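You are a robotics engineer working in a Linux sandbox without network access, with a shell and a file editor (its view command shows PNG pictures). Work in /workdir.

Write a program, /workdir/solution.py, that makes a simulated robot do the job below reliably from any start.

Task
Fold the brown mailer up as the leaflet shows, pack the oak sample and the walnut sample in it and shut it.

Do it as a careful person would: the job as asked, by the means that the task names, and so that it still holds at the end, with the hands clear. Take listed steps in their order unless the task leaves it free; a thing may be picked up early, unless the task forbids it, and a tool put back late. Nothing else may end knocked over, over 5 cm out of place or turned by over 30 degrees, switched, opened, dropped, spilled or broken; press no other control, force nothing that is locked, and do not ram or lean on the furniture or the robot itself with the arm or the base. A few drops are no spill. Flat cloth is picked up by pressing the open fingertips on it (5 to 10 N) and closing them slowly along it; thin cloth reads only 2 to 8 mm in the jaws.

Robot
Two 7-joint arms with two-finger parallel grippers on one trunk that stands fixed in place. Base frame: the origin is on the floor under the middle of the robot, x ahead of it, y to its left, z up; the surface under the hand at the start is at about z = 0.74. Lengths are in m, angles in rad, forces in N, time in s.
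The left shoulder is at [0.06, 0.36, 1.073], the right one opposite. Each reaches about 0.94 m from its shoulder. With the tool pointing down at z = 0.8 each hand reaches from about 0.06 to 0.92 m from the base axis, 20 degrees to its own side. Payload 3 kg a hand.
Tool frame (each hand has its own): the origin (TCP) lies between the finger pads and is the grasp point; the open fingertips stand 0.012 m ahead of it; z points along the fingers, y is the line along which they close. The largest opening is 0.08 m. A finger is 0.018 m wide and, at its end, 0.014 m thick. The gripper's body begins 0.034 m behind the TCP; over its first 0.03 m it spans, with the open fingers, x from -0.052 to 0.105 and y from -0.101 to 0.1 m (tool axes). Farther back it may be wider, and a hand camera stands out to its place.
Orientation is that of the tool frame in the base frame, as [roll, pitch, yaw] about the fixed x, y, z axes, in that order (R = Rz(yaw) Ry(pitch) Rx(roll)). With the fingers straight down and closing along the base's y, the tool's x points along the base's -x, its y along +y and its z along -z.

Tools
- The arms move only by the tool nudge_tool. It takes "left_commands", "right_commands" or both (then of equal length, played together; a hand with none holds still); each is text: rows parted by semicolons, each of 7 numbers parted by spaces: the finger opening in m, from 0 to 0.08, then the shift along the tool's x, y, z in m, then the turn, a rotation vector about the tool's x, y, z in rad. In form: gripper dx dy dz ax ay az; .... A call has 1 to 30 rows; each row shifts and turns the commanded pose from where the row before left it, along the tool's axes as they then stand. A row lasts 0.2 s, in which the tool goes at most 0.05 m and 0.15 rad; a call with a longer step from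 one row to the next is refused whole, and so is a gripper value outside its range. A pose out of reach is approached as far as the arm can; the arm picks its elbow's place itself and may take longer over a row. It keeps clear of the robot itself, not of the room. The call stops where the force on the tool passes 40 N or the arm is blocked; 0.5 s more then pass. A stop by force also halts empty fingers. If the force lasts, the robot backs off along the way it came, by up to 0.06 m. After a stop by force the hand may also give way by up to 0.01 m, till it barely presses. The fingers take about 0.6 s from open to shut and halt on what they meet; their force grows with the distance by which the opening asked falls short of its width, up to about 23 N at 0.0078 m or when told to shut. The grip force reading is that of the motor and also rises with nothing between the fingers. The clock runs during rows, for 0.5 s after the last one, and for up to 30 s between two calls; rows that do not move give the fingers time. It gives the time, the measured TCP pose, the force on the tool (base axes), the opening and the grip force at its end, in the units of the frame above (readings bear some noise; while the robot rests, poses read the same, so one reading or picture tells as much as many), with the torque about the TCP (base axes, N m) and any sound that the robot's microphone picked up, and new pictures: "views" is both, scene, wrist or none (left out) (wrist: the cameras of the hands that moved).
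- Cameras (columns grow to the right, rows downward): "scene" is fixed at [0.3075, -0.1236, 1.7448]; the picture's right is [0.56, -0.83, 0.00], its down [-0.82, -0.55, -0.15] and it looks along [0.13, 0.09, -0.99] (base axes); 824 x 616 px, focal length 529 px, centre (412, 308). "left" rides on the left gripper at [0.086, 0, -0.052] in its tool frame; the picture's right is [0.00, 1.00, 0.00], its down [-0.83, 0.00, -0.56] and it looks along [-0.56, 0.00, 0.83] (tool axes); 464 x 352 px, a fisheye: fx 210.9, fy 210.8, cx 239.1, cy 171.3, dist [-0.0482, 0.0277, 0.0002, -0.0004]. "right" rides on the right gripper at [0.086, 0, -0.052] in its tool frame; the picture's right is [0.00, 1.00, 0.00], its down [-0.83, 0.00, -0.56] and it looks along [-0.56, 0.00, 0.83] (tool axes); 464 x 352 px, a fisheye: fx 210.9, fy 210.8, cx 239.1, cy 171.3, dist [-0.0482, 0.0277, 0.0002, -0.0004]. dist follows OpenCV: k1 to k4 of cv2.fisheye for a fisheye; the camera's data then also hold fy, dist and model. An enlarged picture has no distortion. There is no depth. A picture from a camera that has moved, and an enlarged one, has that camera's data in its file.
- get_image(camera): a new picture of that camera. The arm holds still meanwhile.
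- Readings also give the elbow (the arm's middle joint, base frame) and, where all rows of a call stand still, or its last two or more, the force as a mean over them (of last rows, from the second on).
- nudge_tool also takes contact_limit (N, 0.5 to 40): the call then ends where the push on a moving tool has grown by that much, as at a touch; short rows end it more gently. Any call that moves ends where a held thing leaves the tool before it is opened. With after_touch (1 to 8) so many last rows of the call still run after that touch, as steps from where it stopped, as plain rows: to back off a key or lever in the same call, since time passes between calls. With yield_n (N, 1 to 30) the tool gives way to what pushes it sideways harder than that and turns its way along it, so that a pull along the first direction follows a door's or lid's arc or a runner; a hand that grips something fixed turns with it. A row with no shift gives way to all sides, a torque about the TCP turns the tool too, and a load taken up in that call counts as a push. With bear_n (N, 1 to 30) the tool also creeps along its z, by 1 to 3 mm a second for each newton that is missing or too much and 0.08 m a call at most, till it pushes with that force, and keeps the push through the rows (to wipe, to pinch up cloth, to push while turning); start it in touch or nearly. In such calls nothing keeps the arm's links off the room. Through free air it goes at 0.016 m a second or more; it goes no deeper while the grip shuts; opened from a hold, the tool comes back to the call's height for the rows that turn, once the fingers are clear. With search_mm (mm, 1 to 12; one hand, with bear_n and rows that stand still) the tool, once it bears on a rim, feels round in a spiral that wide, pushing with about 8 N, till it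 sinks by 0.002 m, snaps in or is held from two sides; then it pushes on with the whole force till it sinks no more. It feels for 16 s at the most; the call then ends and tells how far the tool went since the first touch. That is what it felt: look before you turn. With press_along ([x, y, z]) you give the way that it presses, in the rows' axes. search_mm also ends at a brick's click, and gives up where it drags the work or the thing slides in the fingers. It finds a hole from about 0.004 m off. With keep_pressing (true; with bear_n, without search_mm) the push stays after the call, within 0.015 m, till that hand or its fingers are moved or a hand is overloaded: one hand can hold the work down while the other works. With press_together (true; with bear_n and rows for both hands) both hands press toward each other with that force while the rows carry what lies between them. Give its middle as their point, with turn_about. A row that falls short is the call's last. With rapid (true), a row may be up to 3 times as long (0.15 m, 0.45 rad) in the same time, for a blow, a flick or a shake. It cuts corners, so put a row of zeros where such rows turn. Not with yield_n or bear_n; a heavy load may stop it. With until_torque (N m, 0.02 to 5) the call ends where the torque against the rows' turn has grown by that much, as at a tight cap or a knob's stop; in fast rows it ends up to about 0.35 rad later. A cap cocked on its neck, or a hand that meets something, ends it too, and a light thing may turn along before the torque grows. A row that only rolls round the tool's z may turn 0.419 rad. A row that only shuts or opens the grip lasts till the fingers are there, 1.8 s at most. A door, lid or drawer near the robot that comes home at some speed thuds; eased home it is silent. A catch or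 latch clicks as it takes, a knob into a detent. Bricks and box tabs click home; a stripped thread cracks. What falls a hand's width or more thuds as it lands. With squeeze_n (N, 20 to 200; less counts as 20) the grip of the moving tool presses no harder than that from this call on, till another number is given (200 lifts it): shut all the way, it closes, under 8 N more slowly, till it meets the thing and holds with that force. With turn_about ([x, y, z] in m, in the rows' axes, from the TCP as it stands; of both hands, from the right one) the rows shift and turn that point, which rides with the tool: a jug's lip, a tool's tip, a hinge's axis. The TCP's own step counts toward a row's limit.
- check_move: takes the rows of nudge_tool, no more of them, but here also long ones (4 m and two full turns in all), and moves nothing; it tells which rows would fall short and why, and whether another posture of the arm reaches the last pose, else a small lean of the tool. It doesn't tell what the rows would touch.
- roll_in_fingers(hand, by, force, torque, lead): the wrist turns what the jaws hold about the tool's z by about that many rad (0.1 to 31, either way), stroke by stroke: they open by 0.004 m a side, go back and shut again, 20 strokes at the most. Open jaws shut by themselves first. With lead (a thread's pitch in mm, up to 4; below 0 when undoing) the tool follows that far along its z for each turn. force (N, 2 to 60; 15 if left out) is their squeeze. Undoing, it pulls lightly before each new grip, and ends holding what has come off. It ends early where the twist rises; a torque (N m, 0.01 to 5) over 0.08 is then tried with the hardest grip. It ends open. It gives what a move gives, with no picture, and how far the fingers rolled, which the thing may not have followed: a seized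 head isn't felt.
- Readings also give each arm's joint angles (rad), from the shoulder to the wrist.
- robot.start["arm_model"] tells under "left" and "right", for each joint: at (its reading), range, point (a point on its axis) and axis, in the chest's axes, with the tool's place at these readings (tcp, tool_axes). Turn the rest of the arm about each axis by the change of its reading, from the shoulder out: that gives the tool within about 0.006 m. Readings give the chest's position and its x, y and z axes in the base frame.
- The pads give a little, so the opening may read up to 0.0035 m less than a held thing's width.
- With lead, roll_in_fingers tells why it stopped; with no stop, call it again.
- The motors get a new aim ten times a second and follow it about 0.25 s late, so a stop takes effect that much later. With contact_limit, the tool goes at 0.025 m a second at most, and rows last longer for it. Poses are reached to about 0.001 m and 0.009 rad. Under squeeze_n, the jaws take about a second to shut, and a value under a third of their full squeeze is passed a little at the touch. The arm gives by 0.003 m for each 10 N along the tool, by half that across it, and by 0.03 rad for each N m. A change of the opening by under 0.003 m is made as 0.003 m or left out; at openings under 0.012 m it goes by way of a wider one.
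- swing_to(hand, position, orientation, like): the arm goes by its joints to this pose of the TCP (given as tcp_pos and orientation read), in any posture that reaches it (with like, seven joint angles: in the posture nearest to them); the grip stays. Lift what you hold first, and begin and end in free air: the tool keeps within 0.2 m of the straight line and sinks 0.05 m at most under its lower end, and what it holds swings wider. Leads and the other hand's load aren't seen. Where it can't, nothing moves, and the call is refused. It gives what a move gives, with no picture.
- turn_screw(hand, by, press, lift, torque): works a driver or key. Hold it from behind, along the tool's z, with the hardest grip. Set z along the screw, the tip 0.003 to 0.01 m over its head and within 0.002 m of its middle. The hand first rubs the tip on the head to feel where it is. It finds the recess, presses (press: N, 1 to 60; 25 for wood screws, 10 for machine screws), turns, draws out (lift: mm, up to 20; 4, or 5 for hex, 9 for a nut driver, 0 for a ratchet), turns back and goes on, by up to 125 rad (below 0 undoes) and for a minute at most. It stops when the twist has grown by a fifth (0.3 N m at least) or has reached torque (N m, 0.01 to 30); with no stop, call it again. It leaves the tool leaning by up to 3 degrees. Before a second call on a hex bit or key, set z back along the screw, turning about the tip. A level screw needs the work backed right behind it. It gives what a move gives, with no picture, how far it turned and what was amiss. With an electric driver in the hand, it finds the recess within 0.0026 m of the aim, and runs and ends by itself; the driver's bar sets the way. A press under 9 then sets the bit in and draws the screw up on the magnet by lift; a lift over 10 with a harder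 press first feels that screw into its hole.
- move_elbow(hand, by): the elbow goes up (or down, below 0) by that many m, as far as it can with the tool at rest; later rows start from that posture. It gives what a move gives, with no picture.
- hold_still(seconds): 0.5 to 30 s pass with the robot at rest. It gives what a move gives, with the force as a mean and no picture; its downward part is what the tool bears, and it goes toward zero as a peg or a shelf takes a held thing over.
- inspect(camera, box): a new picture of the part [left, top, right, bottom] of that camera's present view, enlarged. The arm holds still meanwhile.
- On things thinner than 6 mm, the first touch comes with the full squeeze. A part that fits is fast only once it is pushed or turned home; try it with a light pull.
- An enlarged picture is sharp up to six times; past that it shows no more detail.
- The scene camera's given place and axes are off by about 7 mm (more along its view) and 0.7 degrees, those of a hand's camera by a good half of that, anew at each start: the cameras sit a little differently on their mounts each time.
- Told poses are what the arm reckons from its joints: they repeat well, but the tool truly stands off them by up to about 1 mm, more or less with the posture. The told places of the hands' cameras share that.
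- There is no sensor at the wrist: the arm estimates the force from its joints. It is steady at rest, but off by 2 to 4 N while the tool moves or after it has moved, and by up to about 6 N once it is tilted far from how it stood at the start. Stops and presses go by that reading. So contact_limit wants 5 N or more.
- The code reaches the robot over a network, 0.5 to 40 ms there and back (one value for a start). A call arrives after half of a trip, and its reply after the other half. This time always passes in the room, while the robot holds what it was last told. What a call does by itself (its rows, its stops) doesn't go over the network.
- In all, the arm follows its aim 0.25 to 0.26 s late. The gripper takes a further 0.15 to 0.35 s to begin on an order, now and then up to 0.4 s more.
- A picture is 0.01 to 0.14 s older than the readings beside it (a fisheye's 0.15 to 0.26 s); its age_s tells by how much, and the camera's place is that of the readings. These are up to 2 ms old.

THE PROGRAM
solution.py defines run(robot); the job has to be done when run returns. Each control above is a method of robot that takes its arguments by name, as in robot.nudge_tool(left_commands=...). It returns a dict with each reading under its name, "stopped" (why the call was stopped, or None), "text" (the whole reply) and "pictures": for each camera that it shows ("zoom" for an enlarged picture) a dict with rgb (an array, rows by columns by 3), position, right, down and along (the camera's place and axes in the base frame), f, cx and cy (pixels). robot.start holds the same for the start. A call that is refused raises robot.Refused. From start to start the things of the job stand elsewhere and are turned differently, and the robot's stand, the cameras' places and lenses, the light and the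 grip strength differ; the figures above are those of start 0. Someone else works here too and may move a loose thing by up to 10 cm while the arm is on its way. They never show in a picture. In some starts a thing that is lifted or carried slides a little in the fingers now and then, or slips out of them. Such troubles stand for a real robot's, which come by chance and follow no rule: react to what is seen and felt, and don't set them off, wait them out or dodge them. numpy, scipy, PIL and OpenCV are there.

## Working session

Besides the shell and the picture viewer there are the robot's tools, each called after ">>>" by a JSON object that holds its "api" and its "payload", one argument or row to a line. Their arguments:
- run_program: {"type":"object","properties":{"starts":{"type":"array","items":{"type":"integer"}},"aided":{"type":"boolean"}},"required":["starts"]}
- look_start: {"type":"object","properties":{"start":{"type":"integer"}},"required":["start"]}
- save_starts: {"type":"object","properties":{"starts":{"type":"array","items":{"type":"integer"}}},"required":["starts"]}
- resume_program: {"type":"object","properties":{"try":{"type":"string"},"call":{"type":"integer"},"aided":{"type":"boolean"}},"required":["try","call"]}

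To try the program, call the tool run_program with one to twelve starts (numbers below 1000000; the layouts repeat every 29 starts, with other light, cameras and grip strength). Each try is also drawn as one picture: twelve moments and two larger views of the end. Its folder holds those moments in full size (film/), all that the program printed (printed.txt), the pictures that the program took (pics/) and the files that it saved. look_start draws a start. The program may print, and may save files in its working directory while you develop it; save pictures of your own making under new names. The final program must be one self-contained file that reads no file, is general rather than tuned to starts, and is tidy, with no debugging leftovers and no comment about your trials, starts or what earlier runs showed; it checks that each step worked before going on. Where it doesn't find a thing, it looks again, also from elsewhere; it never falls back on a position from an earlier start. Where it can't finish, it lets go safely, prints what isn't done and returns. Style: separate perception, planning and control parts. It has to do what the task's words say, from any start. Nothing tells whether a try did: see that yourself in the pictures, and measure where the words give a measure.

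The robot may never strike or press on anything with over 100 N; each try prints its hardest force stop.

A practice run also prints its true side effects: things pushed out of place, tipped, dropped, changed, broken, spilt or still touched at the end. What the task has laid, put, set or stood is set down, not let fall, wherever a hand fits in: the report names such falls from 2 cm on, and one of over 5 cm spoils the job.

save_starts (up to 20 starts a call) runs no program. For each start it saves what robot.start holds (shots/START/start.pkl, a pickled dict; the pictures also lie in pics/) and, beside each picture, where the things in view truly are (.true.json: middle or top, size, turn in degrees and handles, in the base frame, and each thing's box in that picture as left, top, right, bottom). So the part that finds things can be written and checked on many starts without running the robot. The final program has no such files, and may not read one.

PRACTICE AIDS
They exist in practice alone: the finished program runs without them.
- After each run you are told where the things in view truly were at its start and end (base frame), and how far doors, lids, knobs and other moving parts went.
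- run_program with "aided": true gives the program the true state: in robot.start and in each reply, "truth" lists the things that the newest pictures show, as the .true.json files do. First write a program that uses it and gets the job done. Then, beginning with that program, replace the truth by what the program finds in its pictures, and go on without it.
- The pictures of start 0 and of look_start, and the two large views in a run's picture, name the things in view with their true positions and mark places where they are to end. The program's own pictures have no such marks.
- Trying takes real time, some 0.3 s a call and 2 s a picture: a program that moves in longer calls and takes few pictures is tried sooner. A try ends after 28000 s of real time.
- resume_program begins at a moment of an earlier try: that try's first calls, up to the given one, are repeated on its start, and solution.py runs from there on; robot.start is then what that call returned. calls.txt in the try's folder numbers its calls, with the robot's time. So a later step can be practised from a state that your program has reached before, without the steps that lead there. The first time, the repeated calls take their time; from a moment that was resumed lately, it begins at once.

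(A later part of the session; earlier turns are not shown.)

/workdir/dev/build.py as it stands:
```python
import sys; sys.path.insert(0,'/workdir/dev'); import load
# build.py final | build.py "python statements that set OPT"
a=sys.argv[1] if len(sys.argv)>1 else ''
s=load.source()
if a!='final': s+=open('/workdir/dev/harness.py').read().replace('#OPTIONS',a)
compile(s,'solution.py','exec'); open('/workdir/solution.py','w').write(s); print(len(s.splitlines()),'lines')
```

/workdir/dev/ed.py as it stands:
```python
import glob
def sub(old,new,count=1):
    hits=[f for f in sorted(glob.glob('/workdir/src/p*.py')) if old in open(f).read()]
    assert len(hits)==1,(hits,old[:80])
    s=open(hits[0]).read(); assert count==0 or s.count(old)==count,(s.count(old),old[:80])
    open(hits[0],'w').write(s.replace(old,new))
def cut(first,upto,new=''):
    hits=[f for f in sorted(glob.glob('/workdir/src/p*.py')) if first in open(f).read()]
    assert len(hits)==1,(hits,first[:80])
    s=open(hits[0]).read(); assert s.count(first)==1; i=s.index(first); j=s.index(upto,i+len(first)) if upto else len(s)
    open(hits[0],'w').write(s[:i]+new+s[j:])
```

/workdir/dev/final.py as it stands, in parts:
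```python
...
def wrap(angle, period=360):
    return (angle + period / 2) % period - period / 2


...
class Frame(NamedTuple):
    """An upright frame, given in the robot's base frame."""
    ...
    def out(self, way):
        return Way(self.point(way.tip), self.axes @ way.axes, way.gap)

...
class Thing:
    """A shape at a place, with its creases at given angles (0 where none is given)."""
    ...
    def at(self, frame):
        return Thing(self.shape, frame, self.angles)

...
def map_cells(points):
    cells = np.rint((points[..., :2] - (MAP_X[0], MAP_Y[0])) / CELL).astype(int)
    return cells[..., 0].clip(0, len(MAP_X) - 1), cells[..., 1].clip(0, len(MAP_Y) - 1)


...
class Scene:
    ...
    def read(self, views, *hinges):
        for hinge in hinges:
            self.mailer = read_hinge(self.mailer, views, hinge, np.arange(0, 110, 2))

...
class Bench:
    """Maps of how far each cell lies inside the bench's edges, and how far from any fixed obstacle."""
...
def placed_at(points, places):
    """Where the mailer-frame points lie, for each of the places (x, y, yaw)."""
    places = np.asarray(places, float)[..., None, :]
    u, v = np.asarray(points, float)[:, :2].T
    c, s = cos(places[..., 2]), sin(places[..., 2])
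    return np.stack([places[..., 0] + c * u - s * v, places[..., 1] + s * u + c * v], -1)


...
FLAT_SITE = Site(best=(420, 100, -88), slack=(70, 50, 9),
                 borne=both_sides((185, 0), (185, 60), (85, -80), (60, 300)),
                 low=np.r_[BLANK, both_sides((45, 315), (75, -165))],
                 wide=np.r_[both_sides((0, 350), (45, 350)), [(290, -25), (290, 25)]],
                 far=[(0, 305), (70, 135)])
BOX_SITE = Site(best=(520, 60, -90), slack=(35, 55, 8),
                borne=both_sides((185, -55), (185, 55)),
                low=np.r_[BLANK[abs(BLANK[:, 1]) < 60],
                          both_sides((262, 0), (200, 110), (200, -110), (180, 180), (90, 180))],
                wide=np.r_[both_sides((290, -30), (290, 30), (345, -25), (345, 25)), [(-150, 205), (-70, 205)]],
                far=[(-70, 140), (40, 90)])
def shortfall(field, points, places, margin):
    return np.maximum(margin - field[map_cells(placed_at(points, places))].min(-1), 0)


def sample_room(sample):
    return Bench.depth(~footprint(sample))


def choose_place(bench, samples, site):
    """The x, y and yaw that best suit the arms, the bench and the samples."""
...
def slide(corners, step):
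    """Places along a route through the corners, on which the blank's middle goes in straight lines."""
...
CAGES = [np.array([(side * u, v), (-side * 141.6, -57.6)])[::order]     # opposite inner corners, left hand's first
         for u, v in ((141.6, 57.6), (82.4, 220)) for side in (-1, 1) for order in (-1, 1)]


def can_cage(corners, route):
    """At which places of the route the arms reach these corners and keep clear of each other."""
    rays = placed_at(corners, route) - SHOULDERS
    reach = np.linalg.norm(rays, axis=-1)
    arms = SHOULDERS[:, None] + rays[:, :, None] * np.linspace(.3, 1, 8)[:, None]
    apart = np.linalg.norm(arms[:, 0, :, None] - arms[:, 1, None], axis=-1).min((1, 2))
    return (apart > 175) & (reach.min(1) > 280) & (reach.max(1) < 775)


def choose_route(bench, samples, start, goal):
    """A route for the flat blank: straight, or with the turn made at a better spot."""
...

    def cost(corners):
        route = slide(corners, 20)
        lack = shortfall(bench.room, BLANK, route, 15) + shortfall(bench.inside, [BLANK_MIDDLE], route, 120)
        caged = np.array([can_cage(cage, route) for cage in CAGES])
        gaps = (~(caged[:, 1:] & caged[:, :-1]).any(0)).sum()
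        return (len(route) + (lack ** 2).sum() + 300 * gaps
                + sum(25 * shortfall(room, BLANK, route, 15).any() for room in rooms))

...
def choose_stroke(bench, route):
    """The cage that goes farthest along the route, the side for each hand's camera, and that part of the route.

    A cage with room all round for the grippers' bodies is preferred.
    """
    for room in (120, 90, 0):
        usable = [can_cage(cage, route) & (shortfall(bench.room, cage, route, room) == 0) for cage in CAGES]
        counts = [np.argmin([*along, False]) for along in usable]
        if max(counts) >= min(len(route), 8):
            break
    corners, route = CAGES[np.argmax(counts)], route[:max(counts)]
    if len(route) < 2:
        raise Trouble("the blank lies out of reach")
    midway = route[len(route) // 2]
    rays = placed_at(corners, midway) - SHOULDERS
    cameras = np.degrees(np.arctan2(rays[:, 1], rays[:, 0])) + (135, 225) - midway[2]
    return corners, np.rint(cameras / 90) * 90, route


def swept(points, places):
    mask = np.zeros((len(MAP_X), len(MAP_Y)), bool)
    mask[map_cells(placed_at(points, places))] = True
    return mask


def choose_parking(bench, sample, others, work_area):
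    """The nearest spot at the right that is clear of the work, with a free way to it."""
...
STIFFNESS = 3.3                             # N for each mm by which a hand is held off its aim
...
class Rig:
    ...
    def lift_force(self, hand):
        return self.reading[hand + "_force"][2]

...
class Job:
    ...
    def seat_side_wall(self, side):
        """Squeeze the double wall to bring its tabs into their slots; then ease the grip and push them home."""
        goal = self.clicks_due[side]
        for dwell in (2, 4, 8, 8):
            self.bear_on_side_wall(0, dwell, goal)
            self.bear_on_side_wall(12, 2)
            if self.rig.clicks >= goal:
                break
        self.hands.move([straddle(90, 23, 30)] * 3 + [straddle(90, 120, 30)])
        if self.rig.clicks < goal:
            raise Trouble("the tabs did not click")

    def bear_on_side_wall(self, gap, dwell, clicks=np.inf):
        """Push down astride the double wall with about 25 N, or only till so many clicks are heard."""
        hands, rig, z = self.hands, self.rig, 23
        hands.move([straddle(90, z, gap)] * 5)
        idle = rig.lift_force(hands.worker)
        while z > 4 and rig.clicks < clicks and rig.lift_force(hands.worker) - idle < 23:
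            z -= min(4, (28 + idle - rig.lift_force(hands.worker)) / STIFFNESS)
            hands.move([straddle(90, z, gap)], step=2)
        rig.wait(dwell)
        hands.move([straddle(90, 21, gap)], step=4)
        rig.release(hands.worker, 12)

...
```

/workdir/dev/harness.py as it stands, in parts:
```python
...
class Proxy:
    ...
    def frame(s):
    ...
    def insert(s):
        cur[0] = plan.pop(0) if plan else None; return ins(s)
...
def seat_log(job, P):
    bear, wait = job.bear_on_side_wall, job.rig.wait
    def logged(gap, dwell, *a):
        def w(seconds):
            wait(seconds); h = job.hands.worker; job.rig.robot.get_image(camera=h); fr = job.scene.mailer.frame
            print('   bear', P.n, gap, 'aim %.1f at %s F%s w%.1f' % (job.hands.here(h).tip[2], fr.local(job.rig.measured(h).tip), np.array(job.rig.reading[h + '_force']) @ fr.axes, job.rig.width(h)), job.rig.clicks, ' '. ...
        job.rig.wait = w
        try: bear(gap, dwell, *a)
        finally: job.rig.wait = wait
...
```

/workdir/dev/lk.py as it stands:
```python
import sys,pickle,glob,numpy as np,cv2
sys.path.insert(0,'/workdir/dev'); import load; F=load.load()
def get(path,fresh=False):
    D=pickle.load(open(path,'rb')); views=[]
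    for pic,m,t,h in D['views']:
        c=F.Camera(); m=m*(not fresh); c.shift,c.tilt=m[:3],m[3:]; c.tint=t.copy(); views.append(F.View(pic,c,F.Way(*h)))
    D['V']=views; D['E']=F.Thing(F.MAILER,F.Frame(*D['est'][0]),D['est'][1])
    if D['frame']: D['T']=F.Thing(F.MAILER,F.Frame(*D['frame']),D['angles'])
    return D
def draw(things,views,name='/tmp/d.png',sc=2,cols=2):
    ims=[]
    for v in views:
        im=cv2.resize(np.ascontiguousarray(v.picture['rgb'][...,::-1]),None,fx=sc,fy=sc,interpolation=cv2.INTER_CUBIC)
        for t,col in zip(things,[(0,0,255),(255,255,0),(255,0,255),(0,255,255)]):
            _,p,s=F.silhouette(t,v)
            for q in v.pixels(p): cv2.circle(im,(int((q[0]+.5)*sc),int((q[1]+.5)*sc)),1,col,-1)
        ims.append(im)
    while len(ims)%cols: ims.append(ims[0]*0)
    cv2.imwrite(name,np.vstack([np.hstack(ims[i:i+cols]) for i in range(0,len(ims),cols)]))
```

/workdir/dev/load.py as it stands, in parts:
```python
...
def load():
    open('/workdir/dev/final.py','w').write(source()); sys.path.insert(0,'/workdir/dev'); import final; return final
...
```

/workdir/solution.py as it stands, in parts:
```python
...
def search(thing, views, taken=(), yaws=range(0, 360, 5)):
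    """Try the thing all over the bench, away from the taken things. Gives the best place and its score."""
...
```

```bash
cd /workdir && python3 - <<'EOF'
import sys; sys.path.insert(0,'dev')
from ed import *
sub('''        for dwell in (2, 4, 8, 8):
            self.bear_on_side_wall(0, dwell, goal)
            self.bear_on_side_wall(12, 2)
''','''        for force, dwell in ((23, 2), (26, 4), (29, 8), (31, 8), (31, 8)):
            self.bear_on_side_wall(0, force, dwell, goal)
            self.bear_on_side_wall(12, force, 2)
''')
sub('''    def bear_on_side_wall(self, gap, dwell, clicks=np.inf):
        """Push down astride the double wall with about 25 N, or only till so many clicks are heard."""''','''    def bear_on_side_wall(self, gap, force, dwell, clicks=np.inf):
        """Push down astride the double wall with at least this force, or only till so many clicks are heard."""''')
sub('''rig.lift_force(hands.worker) - idle < 23:
            z -= min(4, (28 + idle - rig.lift_force(hands.worker)) / STIFFNESS)''','''rig.lift_force(hands.worker) - idle < force:
            z -= min(4, (force + 4 + idle - rig.lift_force(hands.worker)) / STIFFNESS)''')
s=open('dev/harness.py').read().replace("def logged(gap, dwell, *a):","def logged(gap, force, dwell, *a):").replace("try: bear(gap, dwell, *a)","try: bear(gap, force, dwell, *a)")
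open('dev/harness.py','w').write(s)
EOF
python3 dev/build.py "OPT.update(verbose=0,seat=1,until='roll the left',resume='/workdir/runs/103_start128/state_281.pkl')"
```

```text
2115 lines
```

>>> {"api": "resume_program", "payload": {
  "try": "103_start128",
  "call": 281,
  "aided": true
}}

```text
start 128: the program ran to its end; ended at 698 s after 108 calls; force stops 4, the hardest at 40 N; side effects: none; picture: runs/104_start128/film.png
truly, at the start (base frame, m): brown mailer middle [0.504, 0.187, 0.741], turned 122.0 degrees; oak sample middle [0.373, -0.138, 0.748], turned -80.0 degrees; brown mailer inside top [0.5, 0.185, 0.743], turned 122.0 degrees; walnut sample middle [0.61, -0.195, 0.748], turned 18.0 degrees; mailer leaflet middle [0.805, 0.166, 0.873], turned -90.0 degrees; brown mailer front wall middle [0.577, 0.234, 0.741], turned to 0.0 degrees (shut 90.0, open 0.0); brown mailer right front ear middle [0.515, 0.33, 0.741], turned to -0.0 degrees (shut 90.0, open 0.0); brown mailer left front ear middle [0.638, 0.136, 0.741], turned to -0.0 degrees (shut 90.0, open 0.0); brown mailer right outer wall middle [0.438, 0.292, 0.741], turned to -0.0 degrees (shut 90.0, open 0.0); end bracket middle [0.475, -0.338, 0.757], turned 5.0 degrees; brown mailer right wall top middle [0.42, 0.321, 0.741], turned to 0.0 degrees (shut 90.0, open 0.0); brown mailer left outer wall middle [0.57, 0.082, 0.741], turned to -0.0 degrees (shut 90.0, open 0.0); knurled screw middle [0.668, 0.543, 0.764], turned 90.0 degrees; brown mailer right inner wall middle [0.402, 0.349, 0.741], turned to 0.0 degrees (shut 90.0, open 0.0); brown mailer left wall top middle [0.588, 0.054, 0.741], turned to 0.0 degrees (shut 90.0, open 0.0); brown mailer back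 wall middle [0.43, 0.141, 0.741], turned to -0.0 degrees (shut 90.0, open 0.0)
truly, at the end (base frame, m): brown mailer middle [0.493, 0.063, 0.741], turned -93.0 degrees; oak sample middle [0.634, -0.306, 0.748], turned -80.0 degrees; brown mailer inside top [0.497, 0.063, 0.743], turned -93.0 degrees; walnut sample middle [0.61, -0.195, 0.748], turned 18.0 degrees; brown mailer tuck flap middle [0.536, 0.061, 0.938], turned to 0.5 degrees (shut 90.0, open 0.0); brown mailer left lid wing middle [0.55, 0.165, 0.858], turned to -0.0 degrees (shut 90.0, open 0.0); brown mailer left wall top middle [0.498, 0.154, 0.803], turned to 88.9 degrees (shut 90.0, open 0.0); brown mailer right lid wing middle [0.539, -0.044, 0.858], turned to 0.1 degrees (shut 90.0, open 0.0); brown mailer lid middle [0.545, 0.061, 0.857], turned to 6.5 degrees (shut 90.0, open 0.0); brown mailer right wall top middle [0.488, -0.027, 0.803], turned to 88.8 degrees (shut 90.0, open 0.0); brown mailer left outer wall middle [0.498, 0.157, 0.772], turned to 89.5 degrees (shut 90.0, open 0.0); brown mailer left inner wall middle [0.498, 0.15, 0.773], turned to 90.4 degrees (shut 90.0, open 0.0); brown mailer right outer wall middle [0.488, -0.03, 0.772], turned to 89.5 degrees (shut 90.0, open 0.0); brown mailer right inner wall middle [0.488, -0.023, 0.773], turned to 90.5 degrees (shut 90.0, open 0.0); brown mailer front wall middle [0.436, 0.067, 0.772], turned to 89.4 degrees (shut 90.0, open 0.0); brown mailer back wall middle [0.55, 0.06, 0.772], turned to 89.3 degrees (shut 90.0, open 0.0)
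truly, parts that move: brown mailer front wall turns from 90 (shut) to 0 (open) degrees: 0 at the start, 0 to 142.5 on the way, 89.4 at the end; brown mailer right front ear turns from 90 (shut) to 0 (open) degrees: -0 at the start, -16.9 to 145.4 on the way, 89.5 at the end; brown mailer left front ear turns from 90 (shut) to 0 (open) degrees: -0 at the start, -16.9 to 146.8 on the way, 89.5 at the end; brown mailer right outer wall turns from 90 (shut) to 0 (open) degrees: -0 at the start, -0.2 to 90.2 on the way, 89.5 at the end; brown mailer right wall top turns from 90 (shut) to 0 (open) degrees: 0 at the start, -0.3 to 97.1 on the way, 88.8 at the end; brown mailer left outer wall turns from 90 (shut) to 0 (open) degrees: -0 at the start, -0 to 90.4 on the way, 89.5 at the end; brown mailer right inner wall turns from 90 (shut) to 0 (open) degrees: 0 at the start, 0 to 110.6 on the way, 90.5 at the end; brown mailer left wall top turns from 90 (shut) to 0 (open) degrees: 0 at the start, -0.3 to 98.3 on the way, 88.9 at the end
   bear 312 0 aim 13.1 at [88.4 -7.3 23.9] F[ 3.1 -4.2 28.8] w9.0 0 fw=88 row=90 rwt=70 riw=110 bw=86
   bear 320 12 aim 12.7 at [88.9 -8.5 19.9] F[ 1.5 -7.  24.8] w12.2 0 fw=89 row=90 rwt=70 riw=109 bw=86
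   bear 328 0 aim 11.4 at [89.2 -8.9 20. ] F[-0.  -6.7 27.4] w9.0 0 fw=89 row=90 rwt=71 riw=109 bw=86
   note 332 heard: click, click
   bear 337 12 aim 8.0 at [89.2 -8.3 17.7] F[ 0.1 -4.  26.1] w12.2 2 fw=89 row=90 rwt=90 riw=90 bw=88
roll the right wall in n346 t624 real1591 True at [490.9  60.4 268.2] err [ 1.  0. -0.] 0.0 | bw=88 fw=89 lbe=82 lfe=85 lid=8 rbe=90 rfe=90 riw=90 row=90 rwt=89 tf=2
   bear 372 0 aim 15.0 at [-90.5  -9.1  23.5] F[-2.5 -6.7 27. ] w9.4 2 fw=89 low=90 lwt=75 liw=105
   note 376 heard: click, click
   bear 380 12 aim 11.0 at [-89.1  -8.   17.4] F[-0.5 -6.4 24.3] w12.2 4 fw=89 low=90 lwt=90 liw=91
roll the left wall in n389 t698 real1840 True at [493.8  63.5 267. ] err [-0.2  0.8 -0. ] 0.0 | bw=88 fw=89 lbe=90 lfe=90 liw=90 low=90 lwt=89 lid=6 rbe=90 rfe=90 riw=90 row=90 rwt=89
```

```bash
cd /workdir && cp -r src /tmp/src_before && cd dev && (timeout 560 python3 strokes.py '103_*' '100_*' > /tmp/before.txt 2>&1; cat /tmp/before.txt); ls /tmp/bench_*.pkl | wc -l
```

```text
start119 | strokes 45/129 | repark 828>656 r245
start128 | park[ 640. -305.] w167 r128 i330 s583 | strokes 21/135 42/110 7/222
start133 | park[ 450. -265.] w85 r101 i220 s401 | strokes 33/172 | repark 298>358 r158
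start134 | strokes 18/165
start135 | park[ 650. -220.] w86 r126 i355 s606 | strokes 31/174
start136 | park[ 395. -220.] w85 r110 i60 s363 | park[ 765. -115.] w82 r130 i292 s746 | strokes 19/225
start137 | park[ 390. -220.] w85 r113 i60 s358 | park[ 760. -135.] w83 r126 i295 s735 | strokes 11/214
start138 | park[ 580. -265.] w86 r161 i350 s529 | park[ 410. -280.] w83 r148 i180 s359 | strokes 15/150
start140 | park[ 395. -235.] w82 r97 i115 s358 | park[ 650. -185.] w85 r121 i350 s615 | strokes 14/215
start141 | park[ 405. -275.] w102 r102 i175 s355 | park[ 575. -250.] w84 r127 i345 s527 | strokes 8/201
start142 | park[ 625. -205.] w106 r126 i345 s586 | park[ 745. -200.] w140 r125 i225 s703 | strokes 15/225
start143 | park[ 390. -230.] w76 r73 i110 s355 | park[ 685. -195.] w88 r128 i315 s646 | strokes 33/188
start120 | park[ 680. -225.] w87 r127 i325 s635 | strokes 17/215 | repark 331>358 r120
start128 | park[ 640. -305.] w167 r129 i325 s583 | strokes 21/135 42/110 7/222
start133 | park[ 450. -265.] w85 r101 i220 s401 | strokes 33/172 | repark 298>358 r158
start143 | park[ 390. -230.] w76 r73 i110 s355 | park[ 685. -195.] w88 r128 i315 s646 | strokes 33/188
34
```

```bash
cd /workdir && python3 - <<'EOF'
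import sys; sys.path.insert(0,'dev')
from ed import *
sub('''def can_cage(corners, route):
    """At which places of the route the arms reach these corners and keep clear of each other."""
''','''HAND_ROOM = 135                             # what a gripper's body needs round such a corner


def can_cage(bench, corners, route, room):
    """At which places of the route the arms reach these corners, clear of each other and with so much room."""
''')
sub('''for order in (-1, 1)]


HAND_ROOM''','''for order in (-1, 1)]
HAND_ROOM''')
sub('''    return (apart > 175) & (reach.min(1) > 280) & (reach.max(1) < 775)
''','''    roomy = shortfall(bench.room, corners, route, room) == 0
    return roomy & (apart > 175) & (reach.min(1) > 280) & (reach.max(1) < 775)
''')
sub('''    def cost(corners):
        route = slide(corners, 20)
''','''    def gaps(route, room):
        caged = np.array([can_cage(bench, cage, route, room) for cage in CAGES])
        return (~(caged[:, 1:] & caged[:, :-1]).any(0)).sum()

    def cost(corners):
        route = slide(corners, 20)
''')
sub('''        caged = np.array([can_cage(cage, route) for cage in CAGES])
        gaps = (~(caged[:, 1:] & caged[:, :-1]).any(0)).sum()
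        return (len(route) + (lack ** 2).sum() + 300 * gaps
''','''        return (len(route) + (lack ** 2).sum() + 300 * gaps(route, 0) + 6 * gaps(route, HAND_ROOM)
''')
sub('''    for room in (120, 90, 0):
        usable = [can_cage(cage, route) & (shortfall(bench.room, cage, route, room) == 0) for cage in CAGES]
        counts = [np.argmin([*along, False]) for along in usable]
''','''    for room in (HAND_ROOM, HAND_ROOM - 15, HAND_ROOM - 40, 0):
        counts = [np.argmin([*can_cage(bench, cage, route, room), False]) for cage in CAGES]
''')
EOF
cat > dev/strokes2.py <<'EOF'
"""plan strokes from cached benches"""
import sys,glob,pickle,time,numpy as np
sys.path.insert(0,'/workdir/dev')
from replay import F
np.set_printoptions(precision=0,suppress=True,linewidth=220)
seen=set()
for f in sorted(glob.glob('/tmp/bench_*.pkl'))[::-1]:
    n=int(f.split('start')[1][:-4])
    if n%29 in seen: continue
    seen.add(n%29)
    bd,p,sm=pickle.load(open(f,'rb')); b=F.Bench.__new__(F.Bench); b.__dict__.update(bd); sm=[F.Thing(F.SAMPLE,F.Frame(*s)) for s in sm]
    flat,box=(F.choose_place(b,sm,s) for s in (F.FLAT_SITE,F.BOX_SITE)); out=['%d(%d)'%(n%29,n)]; t=time.time()
    for k in range(3):
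        route=F.choose_route(b,sm,p,flat); area=F.swept(F.BLANK,route)|F.swept(F.FLAT_SITE.low,[flat])|F.swept(F.BOX_SITE.low,np.linspace(flat,box,8))
        w=[s for s in sm if F.sample_room(s)[area].min()<12]
        if not w: break
        s=min(w,key=lambda s:s.frame.origin[1]); sp=F.choose_parking(b,s,[o for o in sm if o is not s],area); c=F.map_cells(sp)
        out.append('park r%.0f'%b.room[c]); sm[sm.index(s)]=s.at(F.Frame(sp,s.frame.yaw))
    else: out.append('STILL')
    st=[]
    for k in range(9):
        if np.linalg.norm((p-flat)[:2])<15 and abs(F.wrap((p-flat)[2]))<4: break
        c,cam,r=F.choose_stroke(b,F.choose_route(b,sm,p,flat)); p=r[-1]; st.append('%d/%.0f'%(len(r),b.room[F.map_cells(F.placed_at(c,r))].min()))
    print(*out,*st,'%.0fs'%(time.time()-t),flush=True)
EOF
cd dev && timeout 570 python3 strokes2.py
```

```text
27(143) park r73 park r128 33/188 3s
17(133) park r101 33/172 1s
12(128) park r129 21/157 44/140 7/219 7s
4(120) park r127 17/215 2s
26(142) park r126 park r125 15/225 2s
25(141) park r102 park r127 8/201 2s
24(140) park r97 park r121 14/215 2s
22(138) park r161 park r148 15/150 2s
21(137) park r113 park r126 11/214 2s
20(136) park r110 park r130 19/225 2s
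19(135) park r126 31/174 1s
18(134) 18/165 1s
3(119) 21/203 25/147 2s
9(9) 32/139 1s
8(8) park r126 park r131 17/120 27/146 3s
7(7) park r100 park r149 42/159 3s
6(6) park r197 23/200 2s
5(5) park r113 park r128 11/220 2s
15(15) park r104 park r125 10/185 2s
14(14) 26/200 1s
13(13) park r117 park r130 10/249 2s
11(11) park r135 park r127 29/135 31/189 3s
10(10) park r123 park r127 10/180 2s
1(1) park r169 16/155 2s
0(0) park r168 9/165 2s
28(28) park r115 13/205 2s
23(23) park r114 park r152 52/149 3s
2(2) park r101 park r125 15/235 2s
16(16) park r127 30/146 36/163 3s
```

```bash
cd /workdir && python3 dev/build.py final && awk 'length>120' solution.py && (python3 -m pyflakes solution.py 2>&1 | head) ; python3 - <<'EOF'
import ast,re,collections
s=open('/workdir/solution.py').read(); t=ast.parse(s)
names=collections.Counter(re.findall(r'[A-Za-z_]\w*',s))
defs=[n.name for n in ast.walk(t) if isinstance(n,(ast.FunctionDef,ast.ClassDef))]+[x.id for n in t.body if isinstance(n,ast.Assign) for tg in n.targets for x in ast.walk(tg) if isinstance(x,ast.Name)]
print('unused',[d for d in defs if names[d]<2])
print([l for l in s.splitlines() if re.search(r'open\(|pickle|truth|trial|debug|TODO',l)])
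EOF
cp solution.py dev/final_105.py; md5sum solution.py
```

```text
1959 lines
python3.13: No module named pyflakes
unused []
['        def trial(change):', '        merit, joints = trial(0)', '            joints = max((trial(change) for change in (0, -.2, .2, -.4, .4, -.6)), key=lambda found: found[0])[1]']
d017a20c9769da19c032616e1b064e60  solution.py
```

>>> {"api": "run_program", "payload": {
  "starts": [302,293,298,299,301,306,313,297,290,291,292,295]
}}

```text
start 302: the program ran to its end; ended at 910 s after 499 calls; force stops 2, the hardest at 40 N; side effects: none; picture: runs/105_start302/film.png
truly, at the start (base frame, m): brown mailer middle [0.504, 0.187, 0.741], turned 122.0 degrees; oak sample middle [0.373, -0.138, 0.748], turned -80.0 degrees; brown mailer inside top [0.5, 0.185, 0.743], turned 122.0 degrees; walnut sample middle [0.61, -0.195, 0.748], turned 18.0 degrees; brown mailer right front ear middle [0.515, 0.33, 0.741], turned to -0.0 degrees (shut 90.0, open 0.0); brown mailer right outer wall middle [0.438, 0.292, 0.741], turned to -0.0 degrees (shut 90.0, open 0.0); brown mailer front wall middle [0.577, 0.234, 0.741], turned to 0.0 degrees (shut 90.0, open 0.0); brown mailer right wall top middle [0.42, 0.321, 0.741], turned to 0.0 degrees (shut 90.0, open 0.0); brown mailer right inner wall middle [0.402, 0.349, 0.741], turned to 0.0 degrees (shut 90.0, open 0.0); red sanding drum middle [0.493, 0.543, 0.75], turned 90.0 degrees; knurled screw middle [0.668, 0.543, 0.764], turned 90.0 degrees; brown mailer right back ear middle [0.37, 0.239, 0.741], turned to 0.0 degrees (shut 90.0, open 0.0); brown mailer left inner wall middle [0.606, 0.026, 0.741], turned to 0.0 degrees (shut 90.0, open 0.0); brown mailer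 left front ear middle [0.638, 0.136, 0.741], turned to -0.0 degrees (shut 90.0, open 0.0); green polishing drum middle [0.578, 0.583, 0.749], turned 90.0 degrees; brown mailer back wall middle [0.43, 0.141, 0.741], turned to -0.0 degrees (shut 90.0, open 0.0)
truly, at the end (base frame, m): brown mailer right wall top middle [0.496, -0.03, 0.803], turned to 89.2 degrees (shut 90.0, open 0.0); mailer leaflet middle [0.805, 0.166, 0.873], turned -90.0 degrees; brown mailer right lid wing middle [0.497, -0.022, 0.778], turned to 89.1 degrees (shut 90.0, open 0.0); brown mailer right outer wall middle [0.496, -0.033, 0.772], turned to 89.5 degrees (shut 90.0, open 0.0); brown mailer right inner wall middle [0.497, -0.026, 0.773], turned to 90.1 degrees (shut 90.0, open 0.0); brown mailer left wall top middle [0.503, 0.15, 0.803], turned to 89.0 degrees (shut 90.0, open 0.0); brown mailer lid middle [0.5, 0.06, 0.8], turned to 91.4 degrees (shut 90.0, open 0.0); brown mailer left lid wing middle [0.503, 0.142, 0.778], turned to 90.0 degrees (shut 90.0, open 0.0); brown mailer left outer wall middle [0.503, 0.154, 0.772], turned to 89.5 degrees (shut 90.0, open 0.0); brown mailer left inner wall middle [0.502, 0.146, 0.773], turned to 90.3 degrees (shut 90.0, open 0.0); brown mailer front wall middle [0.443, 0.062, 0.772], turned to 89.3 degrees (shut 90.0, open 0.0); brown mailer tuck flap middle [0.446, 0.062, 0.771], turned to 88.2 degrees (shut 90.0, open 0.0); brown mailer back wall middle [0.555, 0.058, 0.772], turned to 91.0 degrees (shut 90.0, open 0.0); end bracket middle [0.475, -0.338, 0.757], turned 5.0 degrees; chain link middle [0.363, -0.425, 0.757], turned 0.0 degrees
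truly, parts that move: brown mailer right front ear turns from 90 (shut) to 0 (open) degrees: -0 at the start, -10.2 to 144.4 on the way, 89.5 at the end; brown mailer right outer wall turns from 90 (shut) to 0 (open) degrees: -0 at the start, -1.6 to 90.4 on the way, 89.5 at the end; brown mailer front wall turns from 90 (shut) to 0 (open) degrees: 0 at the start, 0 to 139.8 on the way, 89.3 at the end; brown mailer right wall top turns from 90 (shut) to 0 (open) degrees: 0 at the start, -0.3 to 93.1 on the way, 89.2 at the end; brown mailer right inner wall turns from 90 (shut) to 0 (open) degrees: 0 at the start, 0 to 104.1 on the way, 90.1 at the end; brown mailer right back ear turns from 90 (shut) to 0 (open) degrees: 0 at the start, -12.9 to 140.8 on the way, 89.5 at the end; brown mailer left inner wall turns from 90 (shut) to 0 (open) degrees: 0 at the start, 0 to 103.8 on the way, 90.3 at the end; brown mailer left front ear turns from 90 (shut) to 0 (open) degrees: -0 at the start, -10.2 to 146.3 on the way, 89.5 at the end
Could not fold the front wall: the front wall stands at 7 degrees
The samples are packed and the mailer is shut.

start 293: the program ran to its end; ended at 907 s after 543 calls; force stops 0; side effects: none; picture: runs/105_start293/film.png
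truly, at the start (base frame, m): brown mailer middle [0.575, 0.148, 0.741], turned -173.0 degrees; oak sample middle [0.776, -0.162, 0.748], turned 53.0 degrees; brown mailer inside top [0.575, 0.144, 0.743], turned -173.0 degrees; walnut sample middle [0.799, 0.01, 0.748], turned 55.0 degrees; brown mailer front wall middle [0.564, 0.234, 0.741], turned to 0.0 degrees (shut 90.0, open 0.0); brown mailer right front ear middle [0.45, 0.218, 0.741], turned to -0.0 degrees (shut 90.0, open 0.0); brown mailer right outer wall middle [0.452, 0.132, 0.741], turned to -0.0 degrees (shut 90.0, open 0.0); brown mailer right wall top middle [0.418, 0.128, 0.741], turned to 0.0 degrees (shut 90.0, open 0.0); brown mailer left front ear middle [0.678, 0.247, 0.741], turned to -0.0 degrees (shut 90.0, open 0.0); brown mailer right inner wall middle [0.385, 0.124, 0.741], turned to 0.0 degrees (shut 90.0, open 0.0); brown mailer back wall middle [0.586, 0.061, 0.741], turned to -0.0 degrees (shut 90.0, open 0.0); brown mailer left outer wall middle [0.698, 0.163, 0.741], turned to -0.0 degrees (shut 90.0, open 0.0); brown mailer right back ear middle [0.472, 0.048, 0.741], turned to 0.0 degrees (shut 90.0, open 0.0); brown mailer left wall top middle [0.731, 0.167, 0.741], turned to 0.0 degrees (shut 90.0, open 0.0); mailer leaflet middle [0.768, 0.482, 0.873], turned -42.0 degrees; brown mailer left back ear middle [0.7, 0.077, 0.741], turned to 0.0 degrees (shut 90.0, open 0.0)
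truly, at the end (base frame, m): mailer leaflet middle [0.768, 0.482, 0.873], turned -42.0 degrees; brown mailer right wall top middle [0.538, 0.091, 0.803], turned to 88.3 degrees (shut 90.0, open 0.0); brown mailer right lid wing middle [0.539, 0.099, 0.778], turned to 89.0 degrees (shut 90.0, open 0.0); brown mailer right outer wall middle [0.539, 0.088, 0.772], turned to 89.5 degrees (shut 90.0, open 0.0); brown mailer right inner wall middle [0.538, 0.095, 0.773], turned to 91.0 degrees (shut 90.0, open 0.0); brown mailer left wall top middle [0.529, 0.271, 0.803], turned to 89.3 degrees (shut 90.0, open 0.0); brown mailer lid middle [0.534, 0.181, 0.8], turned to 91.4 degrees (shut 90.0, open 0.0); brown mailer left lid wing middle [0.53, 0.264, 0.778], turned to 89.0 degrees (shut 90.0, open 0.0); brown mailer left outer wall middle [0.529, 0.275, 0.772], turned to 89.5 degrees (shut 90.0, open 0.0); brown mailer front wall middle [0.477, 0.178, 0.772], turned to 89.3 degrees (shut 90.0, open 0.0); brown mailer left inner wall middle [0.529, 0.268, 0.773], turned to 90.0 degrees (shut 90.0, open 0.0); brown mailer back wall middle [0.59, 0.184, 0.772], turned to 91.0 degrees (shut 90.0, open 0.0)
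truly, parts that move: brown mailer front wall turns from 90 (shut) to 0 (open) degrees: 0 at the start, 0 to 141.1 on the way, 89.3 at the end; brown mailer right front ear turns from 90 (shut) to 0 (open) degrees: -0 at the start, -13 to 144.4 on the way, 89.5 at the end; brown mailer right outer wall turns from 90 (shut) to 0 (open) degrees: -0 at the start, -2 to 90.4 on the way, 89.5 at the end; brown mailer right wall top turns from 90 (shut) to 0 (open) degrees: 0 at the start, -0.5 to 94.1 on the way, 88.3 at the end; brown mailer left front ear turns from 90 (shut) to 0 (open) degrees: -0 at the start, -13 to 148.9 on the way, 89.5 at the end; brown mailer right inner wall turns from 90 (shut) to 0 (open) degrees: 0 at the start, 0 to 109.2 on the way, 91 at the end; brown mailer back wall turns from 90 (shut) to 0 (open) degrees: -0 at the start, -0.1 to 142.9 on the way, 91 at the end; brown mailer left outer wall turns from 90 (shut) to 0 (open) degrees: -0 at the start, -0 to 90.4 on the way, 89.5 at the end
Could not pack the second sample: the sample has slid in the jaws
Could not pack the second sample: stopped in row 6 (right hand): the held thing left the tool; the commanded pose is now the measured one
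The samples are packed and the mailer is shut.

start 298: the program ran to its end; ended at 864 s after 502 calls; force stops 0; side effects: none; picture: runs/105_start298/film.png
truly, at the start (base frame, m): brown mailer middle [0.462, 0.221, 0.741], turned -7.0 degrees; oak sample middle [0.429, -0.012, 0.748], turned 146.0 degrees; brown mailer inside top [0.463, 0.225, 0.743], turned -7.0 degrees; walnut sample middle [0.481, -0.163, 0.748], turned -159.0 degrees; end bracket middle [0.525, -0.288, 0.757], turned 5.0 degrees; brown mailer back wall middle [0.473, 0.307, 0.741], turned to -0.0 degrees (shut 90.0, open 0.0); brown mailer lid middle [0.483, 0.392, 0.741], turned to -0.0 degrees (shut 90.0, open 0.0); brown mailer left back ear middle [0.358, 0.319, 0.741], turned to 0.0 degrees (shut 90.0, open 0.0); brown mailer right back ear middle [0.586, 0.292, 0.741], turned to 0.0 degrees (shut 90.0, open 0.0); brown mailer left outer wall middle [0.339, 0.235, 0.741], turned to -0.0 degrees (shut 90.0, open 0.0); brown mailer right outer wall middle [0.585, 0.206, 0.741], turned to -0.0 degrees (shut 90.0, open 0.0); brown mailer left lid wing middle [0.379, 0.405, 0.741], turned to 0.0 degrees (shut 90.0, open 0.0); brown mailer front wall middle [0.452, 0.134, 0.741], turned to 0.0 degrees (shut 90.0, open 0.0); brown mailer right lid wing middle [0.586, 0.38, 0.741], turned to 0.0 degrees (shut 90.0, open 0.0); brown mailer left wall top middle [0.306, 0.239, 0.741], turned to -0.0 degrees (shut 90.0, open 0.0); brown mailer right wall top middle [0.619, 0.202, 0.741], turned to 0.0 degrees (shut 90.0, open 0.0)
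truly, at the end (base frame, m): brown mailer middle [0.521, 0.101, 0.741], turned -90.0 degrees; brown mailer right wall top middle [0.521, 0.011, 0.803], turned to 88.9 degrees (shut 90.0, open 0.0); mailer leaflet middle [0.837, 0.173, 0.873], turned -99.0 degrees; brown mailer right lid wing middle [0.522, 0.019, 0.778], turned to 89.1 degrees (shut 90.0, open 0.0); brown mailer right outer wall middle [0.521, 0.008, 0.772], turned to 89.5 degrees (shut 90.0, open 0.0); brown mailer right inner wall middle [0.521, 0.015, 0.773], turned to 90.4 degrees (shut 90.0, open 0.0); brown mailer left wall top middle [0.521, 0.192, 0.803], turned to 88.9 degrees (shut 90.0, open 0.0); brown mailer lid middle [0.522, 0.101, 0.8], turned to 91.3 degrees (shut 90.0, open 0.0); brown mailer left lid wing middle [0.522, 0.183, 0.778], turned to 90.1 degrees (shut 90.0, open 0.0); brown mailer front wall middle [0.464, 0.101, 0.772], turned to 89.3 degrees (shut 90.0, open 0.0); brown mailer left outer wall middle [0.521, 0.195, 0.772], turned to 89.5 degrees (shut 90.0, open 0.0); brown mailer tuck flap middle [0.467, 0.101, 0.771], turned to 88.3 degrees (shut 90.0, open 0.0); brown mailer left inner wall middle [0.521, 0.188, 0.773], turned to 90.5 degrees (shut 90.0, open 0.0); brown mailer back wall middle [0.577, 0.101, 0.772], turned to 91.1 degrees (shut 90.0, open 0.0); end bracket middle [0.525, -0.288, 0.757], turned 5.0 degrees; chain link middle [0.413, -0.375, 0.757], turned 0.0 degrees
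truly, parts that move: brown mailer back wall turns from 90 (shut) to 0 (open) degrees: -0 at the start, -0.2 to 144.2 on the way, 91.1 at the end; brown mailer lid turns from 90 (shut) to 0 (open) degrees: -0 at the start, -0 to 91.3 on the way, 91.3 at the end; brown mailer left back ear turns from 90 (shut) to 0 (open) degrees: 0 at the start, -18.1 to 143.9 on the way, 89.5 at the end; brown mailer right back ear turns from 90 (shut) to 0 (open) degrees: 0 at the start, -18.1 to 143.5 on the way, 89.5 at the end; brown mailer left outer wall turns from 90 (shut) to 0 (open) degrees: -0 at the start, -0.2 to 90.4 on the way, 89.5 at the end; brown mailer right outer wall turns from 90 (shut) to 0 (open) degrees: -0 at the start, -0.5 to 90.4 on the way, 89.5 at the end; brown mailer left lid wing turns from 90 (shut) to 0 (open) degrees: 0 at the start, 0 to 152.2 on the way, 90.1 at the end; brown mailer front wall turns from 90 (shut) to 0 (open) degrees: 0 at the start, 0 to 140.8 on the way, 89.3 at the end
Could not pack the first sample: stopped in row 1 (right hand): the held thing left the tool; the commanded pose is now the measured one
The samples are packed and the mailer is shut.

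start 299: the program ran to its end; ended at 738 s after 402 calls; force stops 0; side effects: none; picture: runs/105_start299/film.png
truly, at the start (base frame, m): brown mailer middle [0.515, 0.089, 0.741], turned -135.0 degrees; oak sample middle [0.399, -0.235, 0.748], turned 75.0 degrees; brown mailer inside top [0.518, 0.086, 0.743], turned -135.0 degrees; walnut sample middle [0.525, -0.225, 0.748], turned -5.0 degrees; end bracket middle [0.525, -0.388, 0.757], turned 5.0 degrees; brown mailer left inner wall middle [0.651, 0.223, 0.741], turned to 0.0 degrees (shut 90.0, open 0.0); chain link middle [0.413, -0.475, 0.757], turned 0.0 degrees; brown mailer left wall top middle [0.628, 0.2, 0.741], turned to 0.0 degrees (shut 90.0, open 0.0); brown mailer left front ear middle [0.537, 0.231, 0.741], turned to -0.0 degrees (shut 90.0, open 0.0); brown mailer left outer wall middle [0.604, 0.176, 0.741], turned to -0.0 degrees (shut 90.0, open 0.0); brown mailer right lid wing middle [0.562, -0.107, 0.741], turned to 0.0 degrees (shut 90.0, open 0.0); brown mailer left back ear middle [0.657, 0.109, 0.741], turned to 0.0 degrees (shut 90.0, open 0.0); brown mailer tuck flap middle [0.694, -0.092, 0.741], turned to -0.0 degrees (shut 90.0, open 0.0); brown mailer front wall middle [0.454, 0.151, 0.741], turned to 0.0 degrees (shut 90.0, open 0.0); chain link middle [0.408, -0.57, 0.757], turned -6.0 degrees; knurled screw middle [0.718, 0.493, 0.764], turned 90.0 degrees
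truly, at the end (base frame, m): brown mailer right wall top middle [0.528, -0.007, 0.803], turned to 88.5 degrees (shut 90.0, open 0.0); brown mailer right lid wing middle [0.528, 0.001, 0.778], turned to 89.9 degrees (shut 90.0, open 0.0); brown mailer right outer wall middle [0.528, -0.01, 0.772], turned to 89.5 degrees (shut 90.0, open 0.0); brown mailer right inner wall middle [0.528, -0.003, 0.773], turned to 90.8 degrees (shut 90.0, open 0.0); brown mailer left wall top middle [0.53, 0.173, 0.803], turned to 88.8 degrees (shut 90.0, open 0.0); brown mailer lid middle [0.529, 0.083, 0.8], turned to 91.2 degrees (shut 90.0, open 0.0); brown mailer left lid wing middle [0.53, 0.165, 0.778], turned to 89.0 degrees (shut 90.0, open 0.0); brown mailer left outer wall middle [0.53, 0.177, 0.772], turned to 89.5 degrees (shut 90.0, open 0.0); brown mailer front wall middle [0.472, 0.084, 0.772], turned to 89.2 degrees (shut 90.0, open 0.0); brown mailer left inner wall middle [0.529, 0.169, 0.773], turned to 90.5 degrees (shut 90.0, open 0.0); brown mailer tuck flap middle [0.475, 0.084, 0.771], turned to 88.3 degrees (shut 90.0, open 0.0); knurled screw middle [0.718, 0.493, 0.764], turned 90.0 degrees; brown mailer back wall middle [0.584, 0.082, 0.772], turned to 91.2 degrees (shut 90.0, open 0.0); mailer leaflet middle [0.87, 0.068, 0.873], turned -91.0 degrees; screw stand middle [0.718, 0.523, 0.753], turned -90.0 degrees; knurled screw middle [0.718, 0.553, 0.764], turned 90.0 degrees
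truly, parts that move: brown mailer left inner wall turns from 90 (shut) to 0 (open) degrees: 0 at the start, 0 to 104.7 on the way, 90.5 at the end; brown mailer left wall top turns from 90 (shut) to 0 (open) degrees: 0 at the start, -0.4 to 98.1 on the way, 88.8 at the end; brown mailer left front ear turns from 90 (shut) to 0 (open) degrees: -0 at the start, -12.5 to 145.4 on the way, 89.5 at the end; brown mailer left outer wall turns from 90 (shut) to 0 (open) degrees: -0 at the start, -0 to 90.4 on the way, 89.5 at the end; brown mailer right lid wing turns from 90 (shut) to 0 (open) degrees: 0 at the start, -0.1 to 152 on the way, 89.9 at the end; brown mailer left back ear turns from 90 (shut) to 0 (open) degrees: 0 at the start, -13.3 to 142.4 on the way, 89.5 at the end; brown mailer tuck flap turns from 90 (shut) to 0 (open) degrees: -0 at the start, -20.9 to 120.3 on the way, 88.3 at the end; brown mailer front wall turns from 90 (shut) to 0 (open) degrees: 0 at the start, 0 to 140.9 on the way, 89.2 at the end
The samples are packed and the mailer is shut.

start 301: the program ran to its end; ended at 838 s after 478 calls; force stops 0; side effects: none; picture: runs/105_start301/film.png
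truly, at the start (base frame, m): brown mailer middle [0.595, 0.181, 0.741], turned 25.0 degrees; oak sample middle [0.459, -0.056, 0.748], turned -164.0 degrees; brown mailer inside top [0.594, 0.184, 0.743], turned 25.0 degrees; walnut sample middle [0.655, -0.041, 0.748], turned -11.0 degrees; brown mailer lid middle [0.522, 0.337, 0.741], turned to -0.0 degrees (shut 90.0, open 0.0); brown mailer tuck flap middle [0.487, 0.411, 0.741], turned to -0.0 degrees (shut 90.0, open 0.0); brown mailer left lid wing middle [0.427, 0.293, 0.741], turned to 0.0 degrees (shut 90.0, open 0.0); brown mailer back wall middle [0.558, 0.26, 0.741], turned to -0.0 degrees (shut 90.0, open 0.0); brown mailer right lid wing middle [0.616, 0.382, 0.741], turned to 0.0 degrees (shut 90.0, open 0.0); brown mailer left back ear middle [0.455, 0.209, 0.741], turned to 0.0 degrees (shut 90.0, open 0.0); end bracket middle [0.575, -0.288, 0.757], turned 5.0 degrees; brown mailer right back ear middle [0.663, 0.307, 0.741], turned to 0.0 degrees (shut 90.0, open 0.0); brown mailer left outer wall middle [0.483, 0.128, 0.741], turned to -0.0 degrees (shut 90.0, open 0.0); brown mailer left wall top middle [0.452, 0.114, 0.741], turned to 0.0 degrees (shut 90.0, open 0.0); red sanding drum middle [0.593, 0.593, 0.75], turned 90.0 degrees; brown mailer right outer wall middle [0.708, 0.233, 0.741], turned to -0.0 degrees (shut 90.0, open 0.0)
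truly, at the end (base frame, m): brown mailer right wall top middle [0.529, 0.003, 0.803], turned to 88.0 degrees (shut 90.0, open 0.0); brown mailer right lid wing middle [0.53, 0.011, 0.778], turned to 89.0 degrees (shut 90.0, open 0.0); brown mailer right outer wall middle [0.529, 0.0, 0.772], turned to 89.5 degrees (shut 90.0, open 0.0); brown mailer right inner wall middle [0.529, 0.007, 0.773], turned to 91.3 degrees (shut 90.0, open 0.0); brown mailer left wall top middle [0.535, 0.184, 0.803], turned to 89.2 degrees (shut 90.0, open 0.0); brown mailer lid middle [0.532, 0.094, 0.8], turned to 91.3 degrees (shut 90.0, open 0.0); brown mailer left lid wing middle [0.535, 0.175, 0.778], turned to 90.4 degrees (shut 90.0, open 0.0); brown mailer left outer wall middle [0.535, 0.187, 0.772], turned to 89.5 degrees (shut 90.0, open 0.0); brown mailer left inner wall middle [0.535, 0.18, 0.773], turned to 90.2 degrees (shut 90.0, open 0.0); brown mailer front wall middle [0.475, 0.095, 0.772], turned to 89.3 degrees (shut 90.0, open 0.0); mailer leaflet middle [0.927, 0.155, 0.873], turned -90.0 degrees; brown mailer back wall middle [0.588, 0.092, 0.772], turned to 91.2 degrees (shut 90.0, open 0.0); end bracket middle [0.575, -0.288, 0.757], turned 5.0 degrees; chain link middle [0.463, -0.375, 0.757], turned 0.0 degrees; knurled screw middle [0.768, 0.593, 0.764], turned 90.0 degrees
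truly, parts that move: brown mailer lid turns from 90 (shut) to 0 (open) degrees: -0 at the start, -0 to 91.3 on the way, 91.3 at the end; brown mailer tuck flap turns from 90 (shut) to 0 (open) degrees: -0 at the start, -17.2 to 119.2 on the way, 88.3 at the end; brown mailer left lid wing turns from 90 (shut) to 0 (open) degrees: 0 at the start, 0 to 152.6 on the way, 90.4 at the end; brown mailer back wall turns from 90 (shut) to 0 (open) degrees: -0 at the start, -0 to 142.7 on the way, 91.2 at the end; brown mailer right lid wing turns from 90 (shut) to 0 (open) degrees: 0 at the start, 0 to 149.7 on the way, 89 at the end; brown mailer left back ear turns from 90 (shut) to 0 (open) degrees: 0 at the start, -13.8 to 143.1 on the way, 89.5 at the end; brown mailer right back ear turns from 90 (shut) to 0 (open) degrees: 0 at the start, -13.8 to 142.4 on the way, 89.5 at the end; brown mailer left outer wall turns from 90 (shut) to 0 (open) degrees: -0 at the start, -0 to 90.4 on the way, 89.5 at the end
The samples are packed and the mailer is shut.

start 306: the program ran to its end; ended at 842 s after 491 calls; force stops 0; side effects: none; picture: runs/105_start306/film.png
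truly, at the start (base frame, m): brown mailer middle [0.546, 0.172, 0.741], turned 41.0 degrees; oak sample middle [0.364, -0.208, 0.748], turned 153.0 degrees; brown mailer inside top [0.544, 0.175, 0.743], turned 41.0 degrees; walnut sample middle [0.505, -0.146, 0.748], turned -177.0 degrees; brown mailer right outer wall middle [0.639, 0.253, 0.741], turned to -0.0 degrees (shut 90.0, open 0.0); brown mailer right back ear middle [0.576, 0.312, 0.741], turned to 0.0 degrees (shut 90.0, open 0.0); brown mailer right wall top middle [0.665, 0.276, 0.741], turned to 0.0 degrees (shut 90.0, open 0.0); brown mailer right inner wall middle [0.69, 0.298, 0.741], turned to 0.0 degrees (shut 90.0, open 0.0); end bracket middle [0.525, -0.338, 0.757], turned 5.0 degrees; brown mailer right front ear middle [0.689, 0.183, 0.741], turned to -0.0 degrees (shut 90.0, open 0.0); brown mailer back wall middle [0.489, 0.237, 0.741], turned to -0.0 degrees (shut 90.0, open 0.0); brown mailer right lid wing middle [0.51, 0.371, 0.741], turned to 0.0 degrees (shut 90.0, open 0.0); brown mailer front wall middle [0.603, 0.106, 0.741], turned to 0.0 degrees (shut 90.0, open 0.0); mailer leaflet middle [0.856, 0.17, 0.873], turned -90.0 degrees; brown mailer lid middle [0.432, 0.301, 0.741], turned to -0.0 degrees (shut 90.0, open 0.0); brown mailer left back ear middle [0.403, 0.16, 0.741], turned to 0.0 degrees (shut 90.0, open 0.0)
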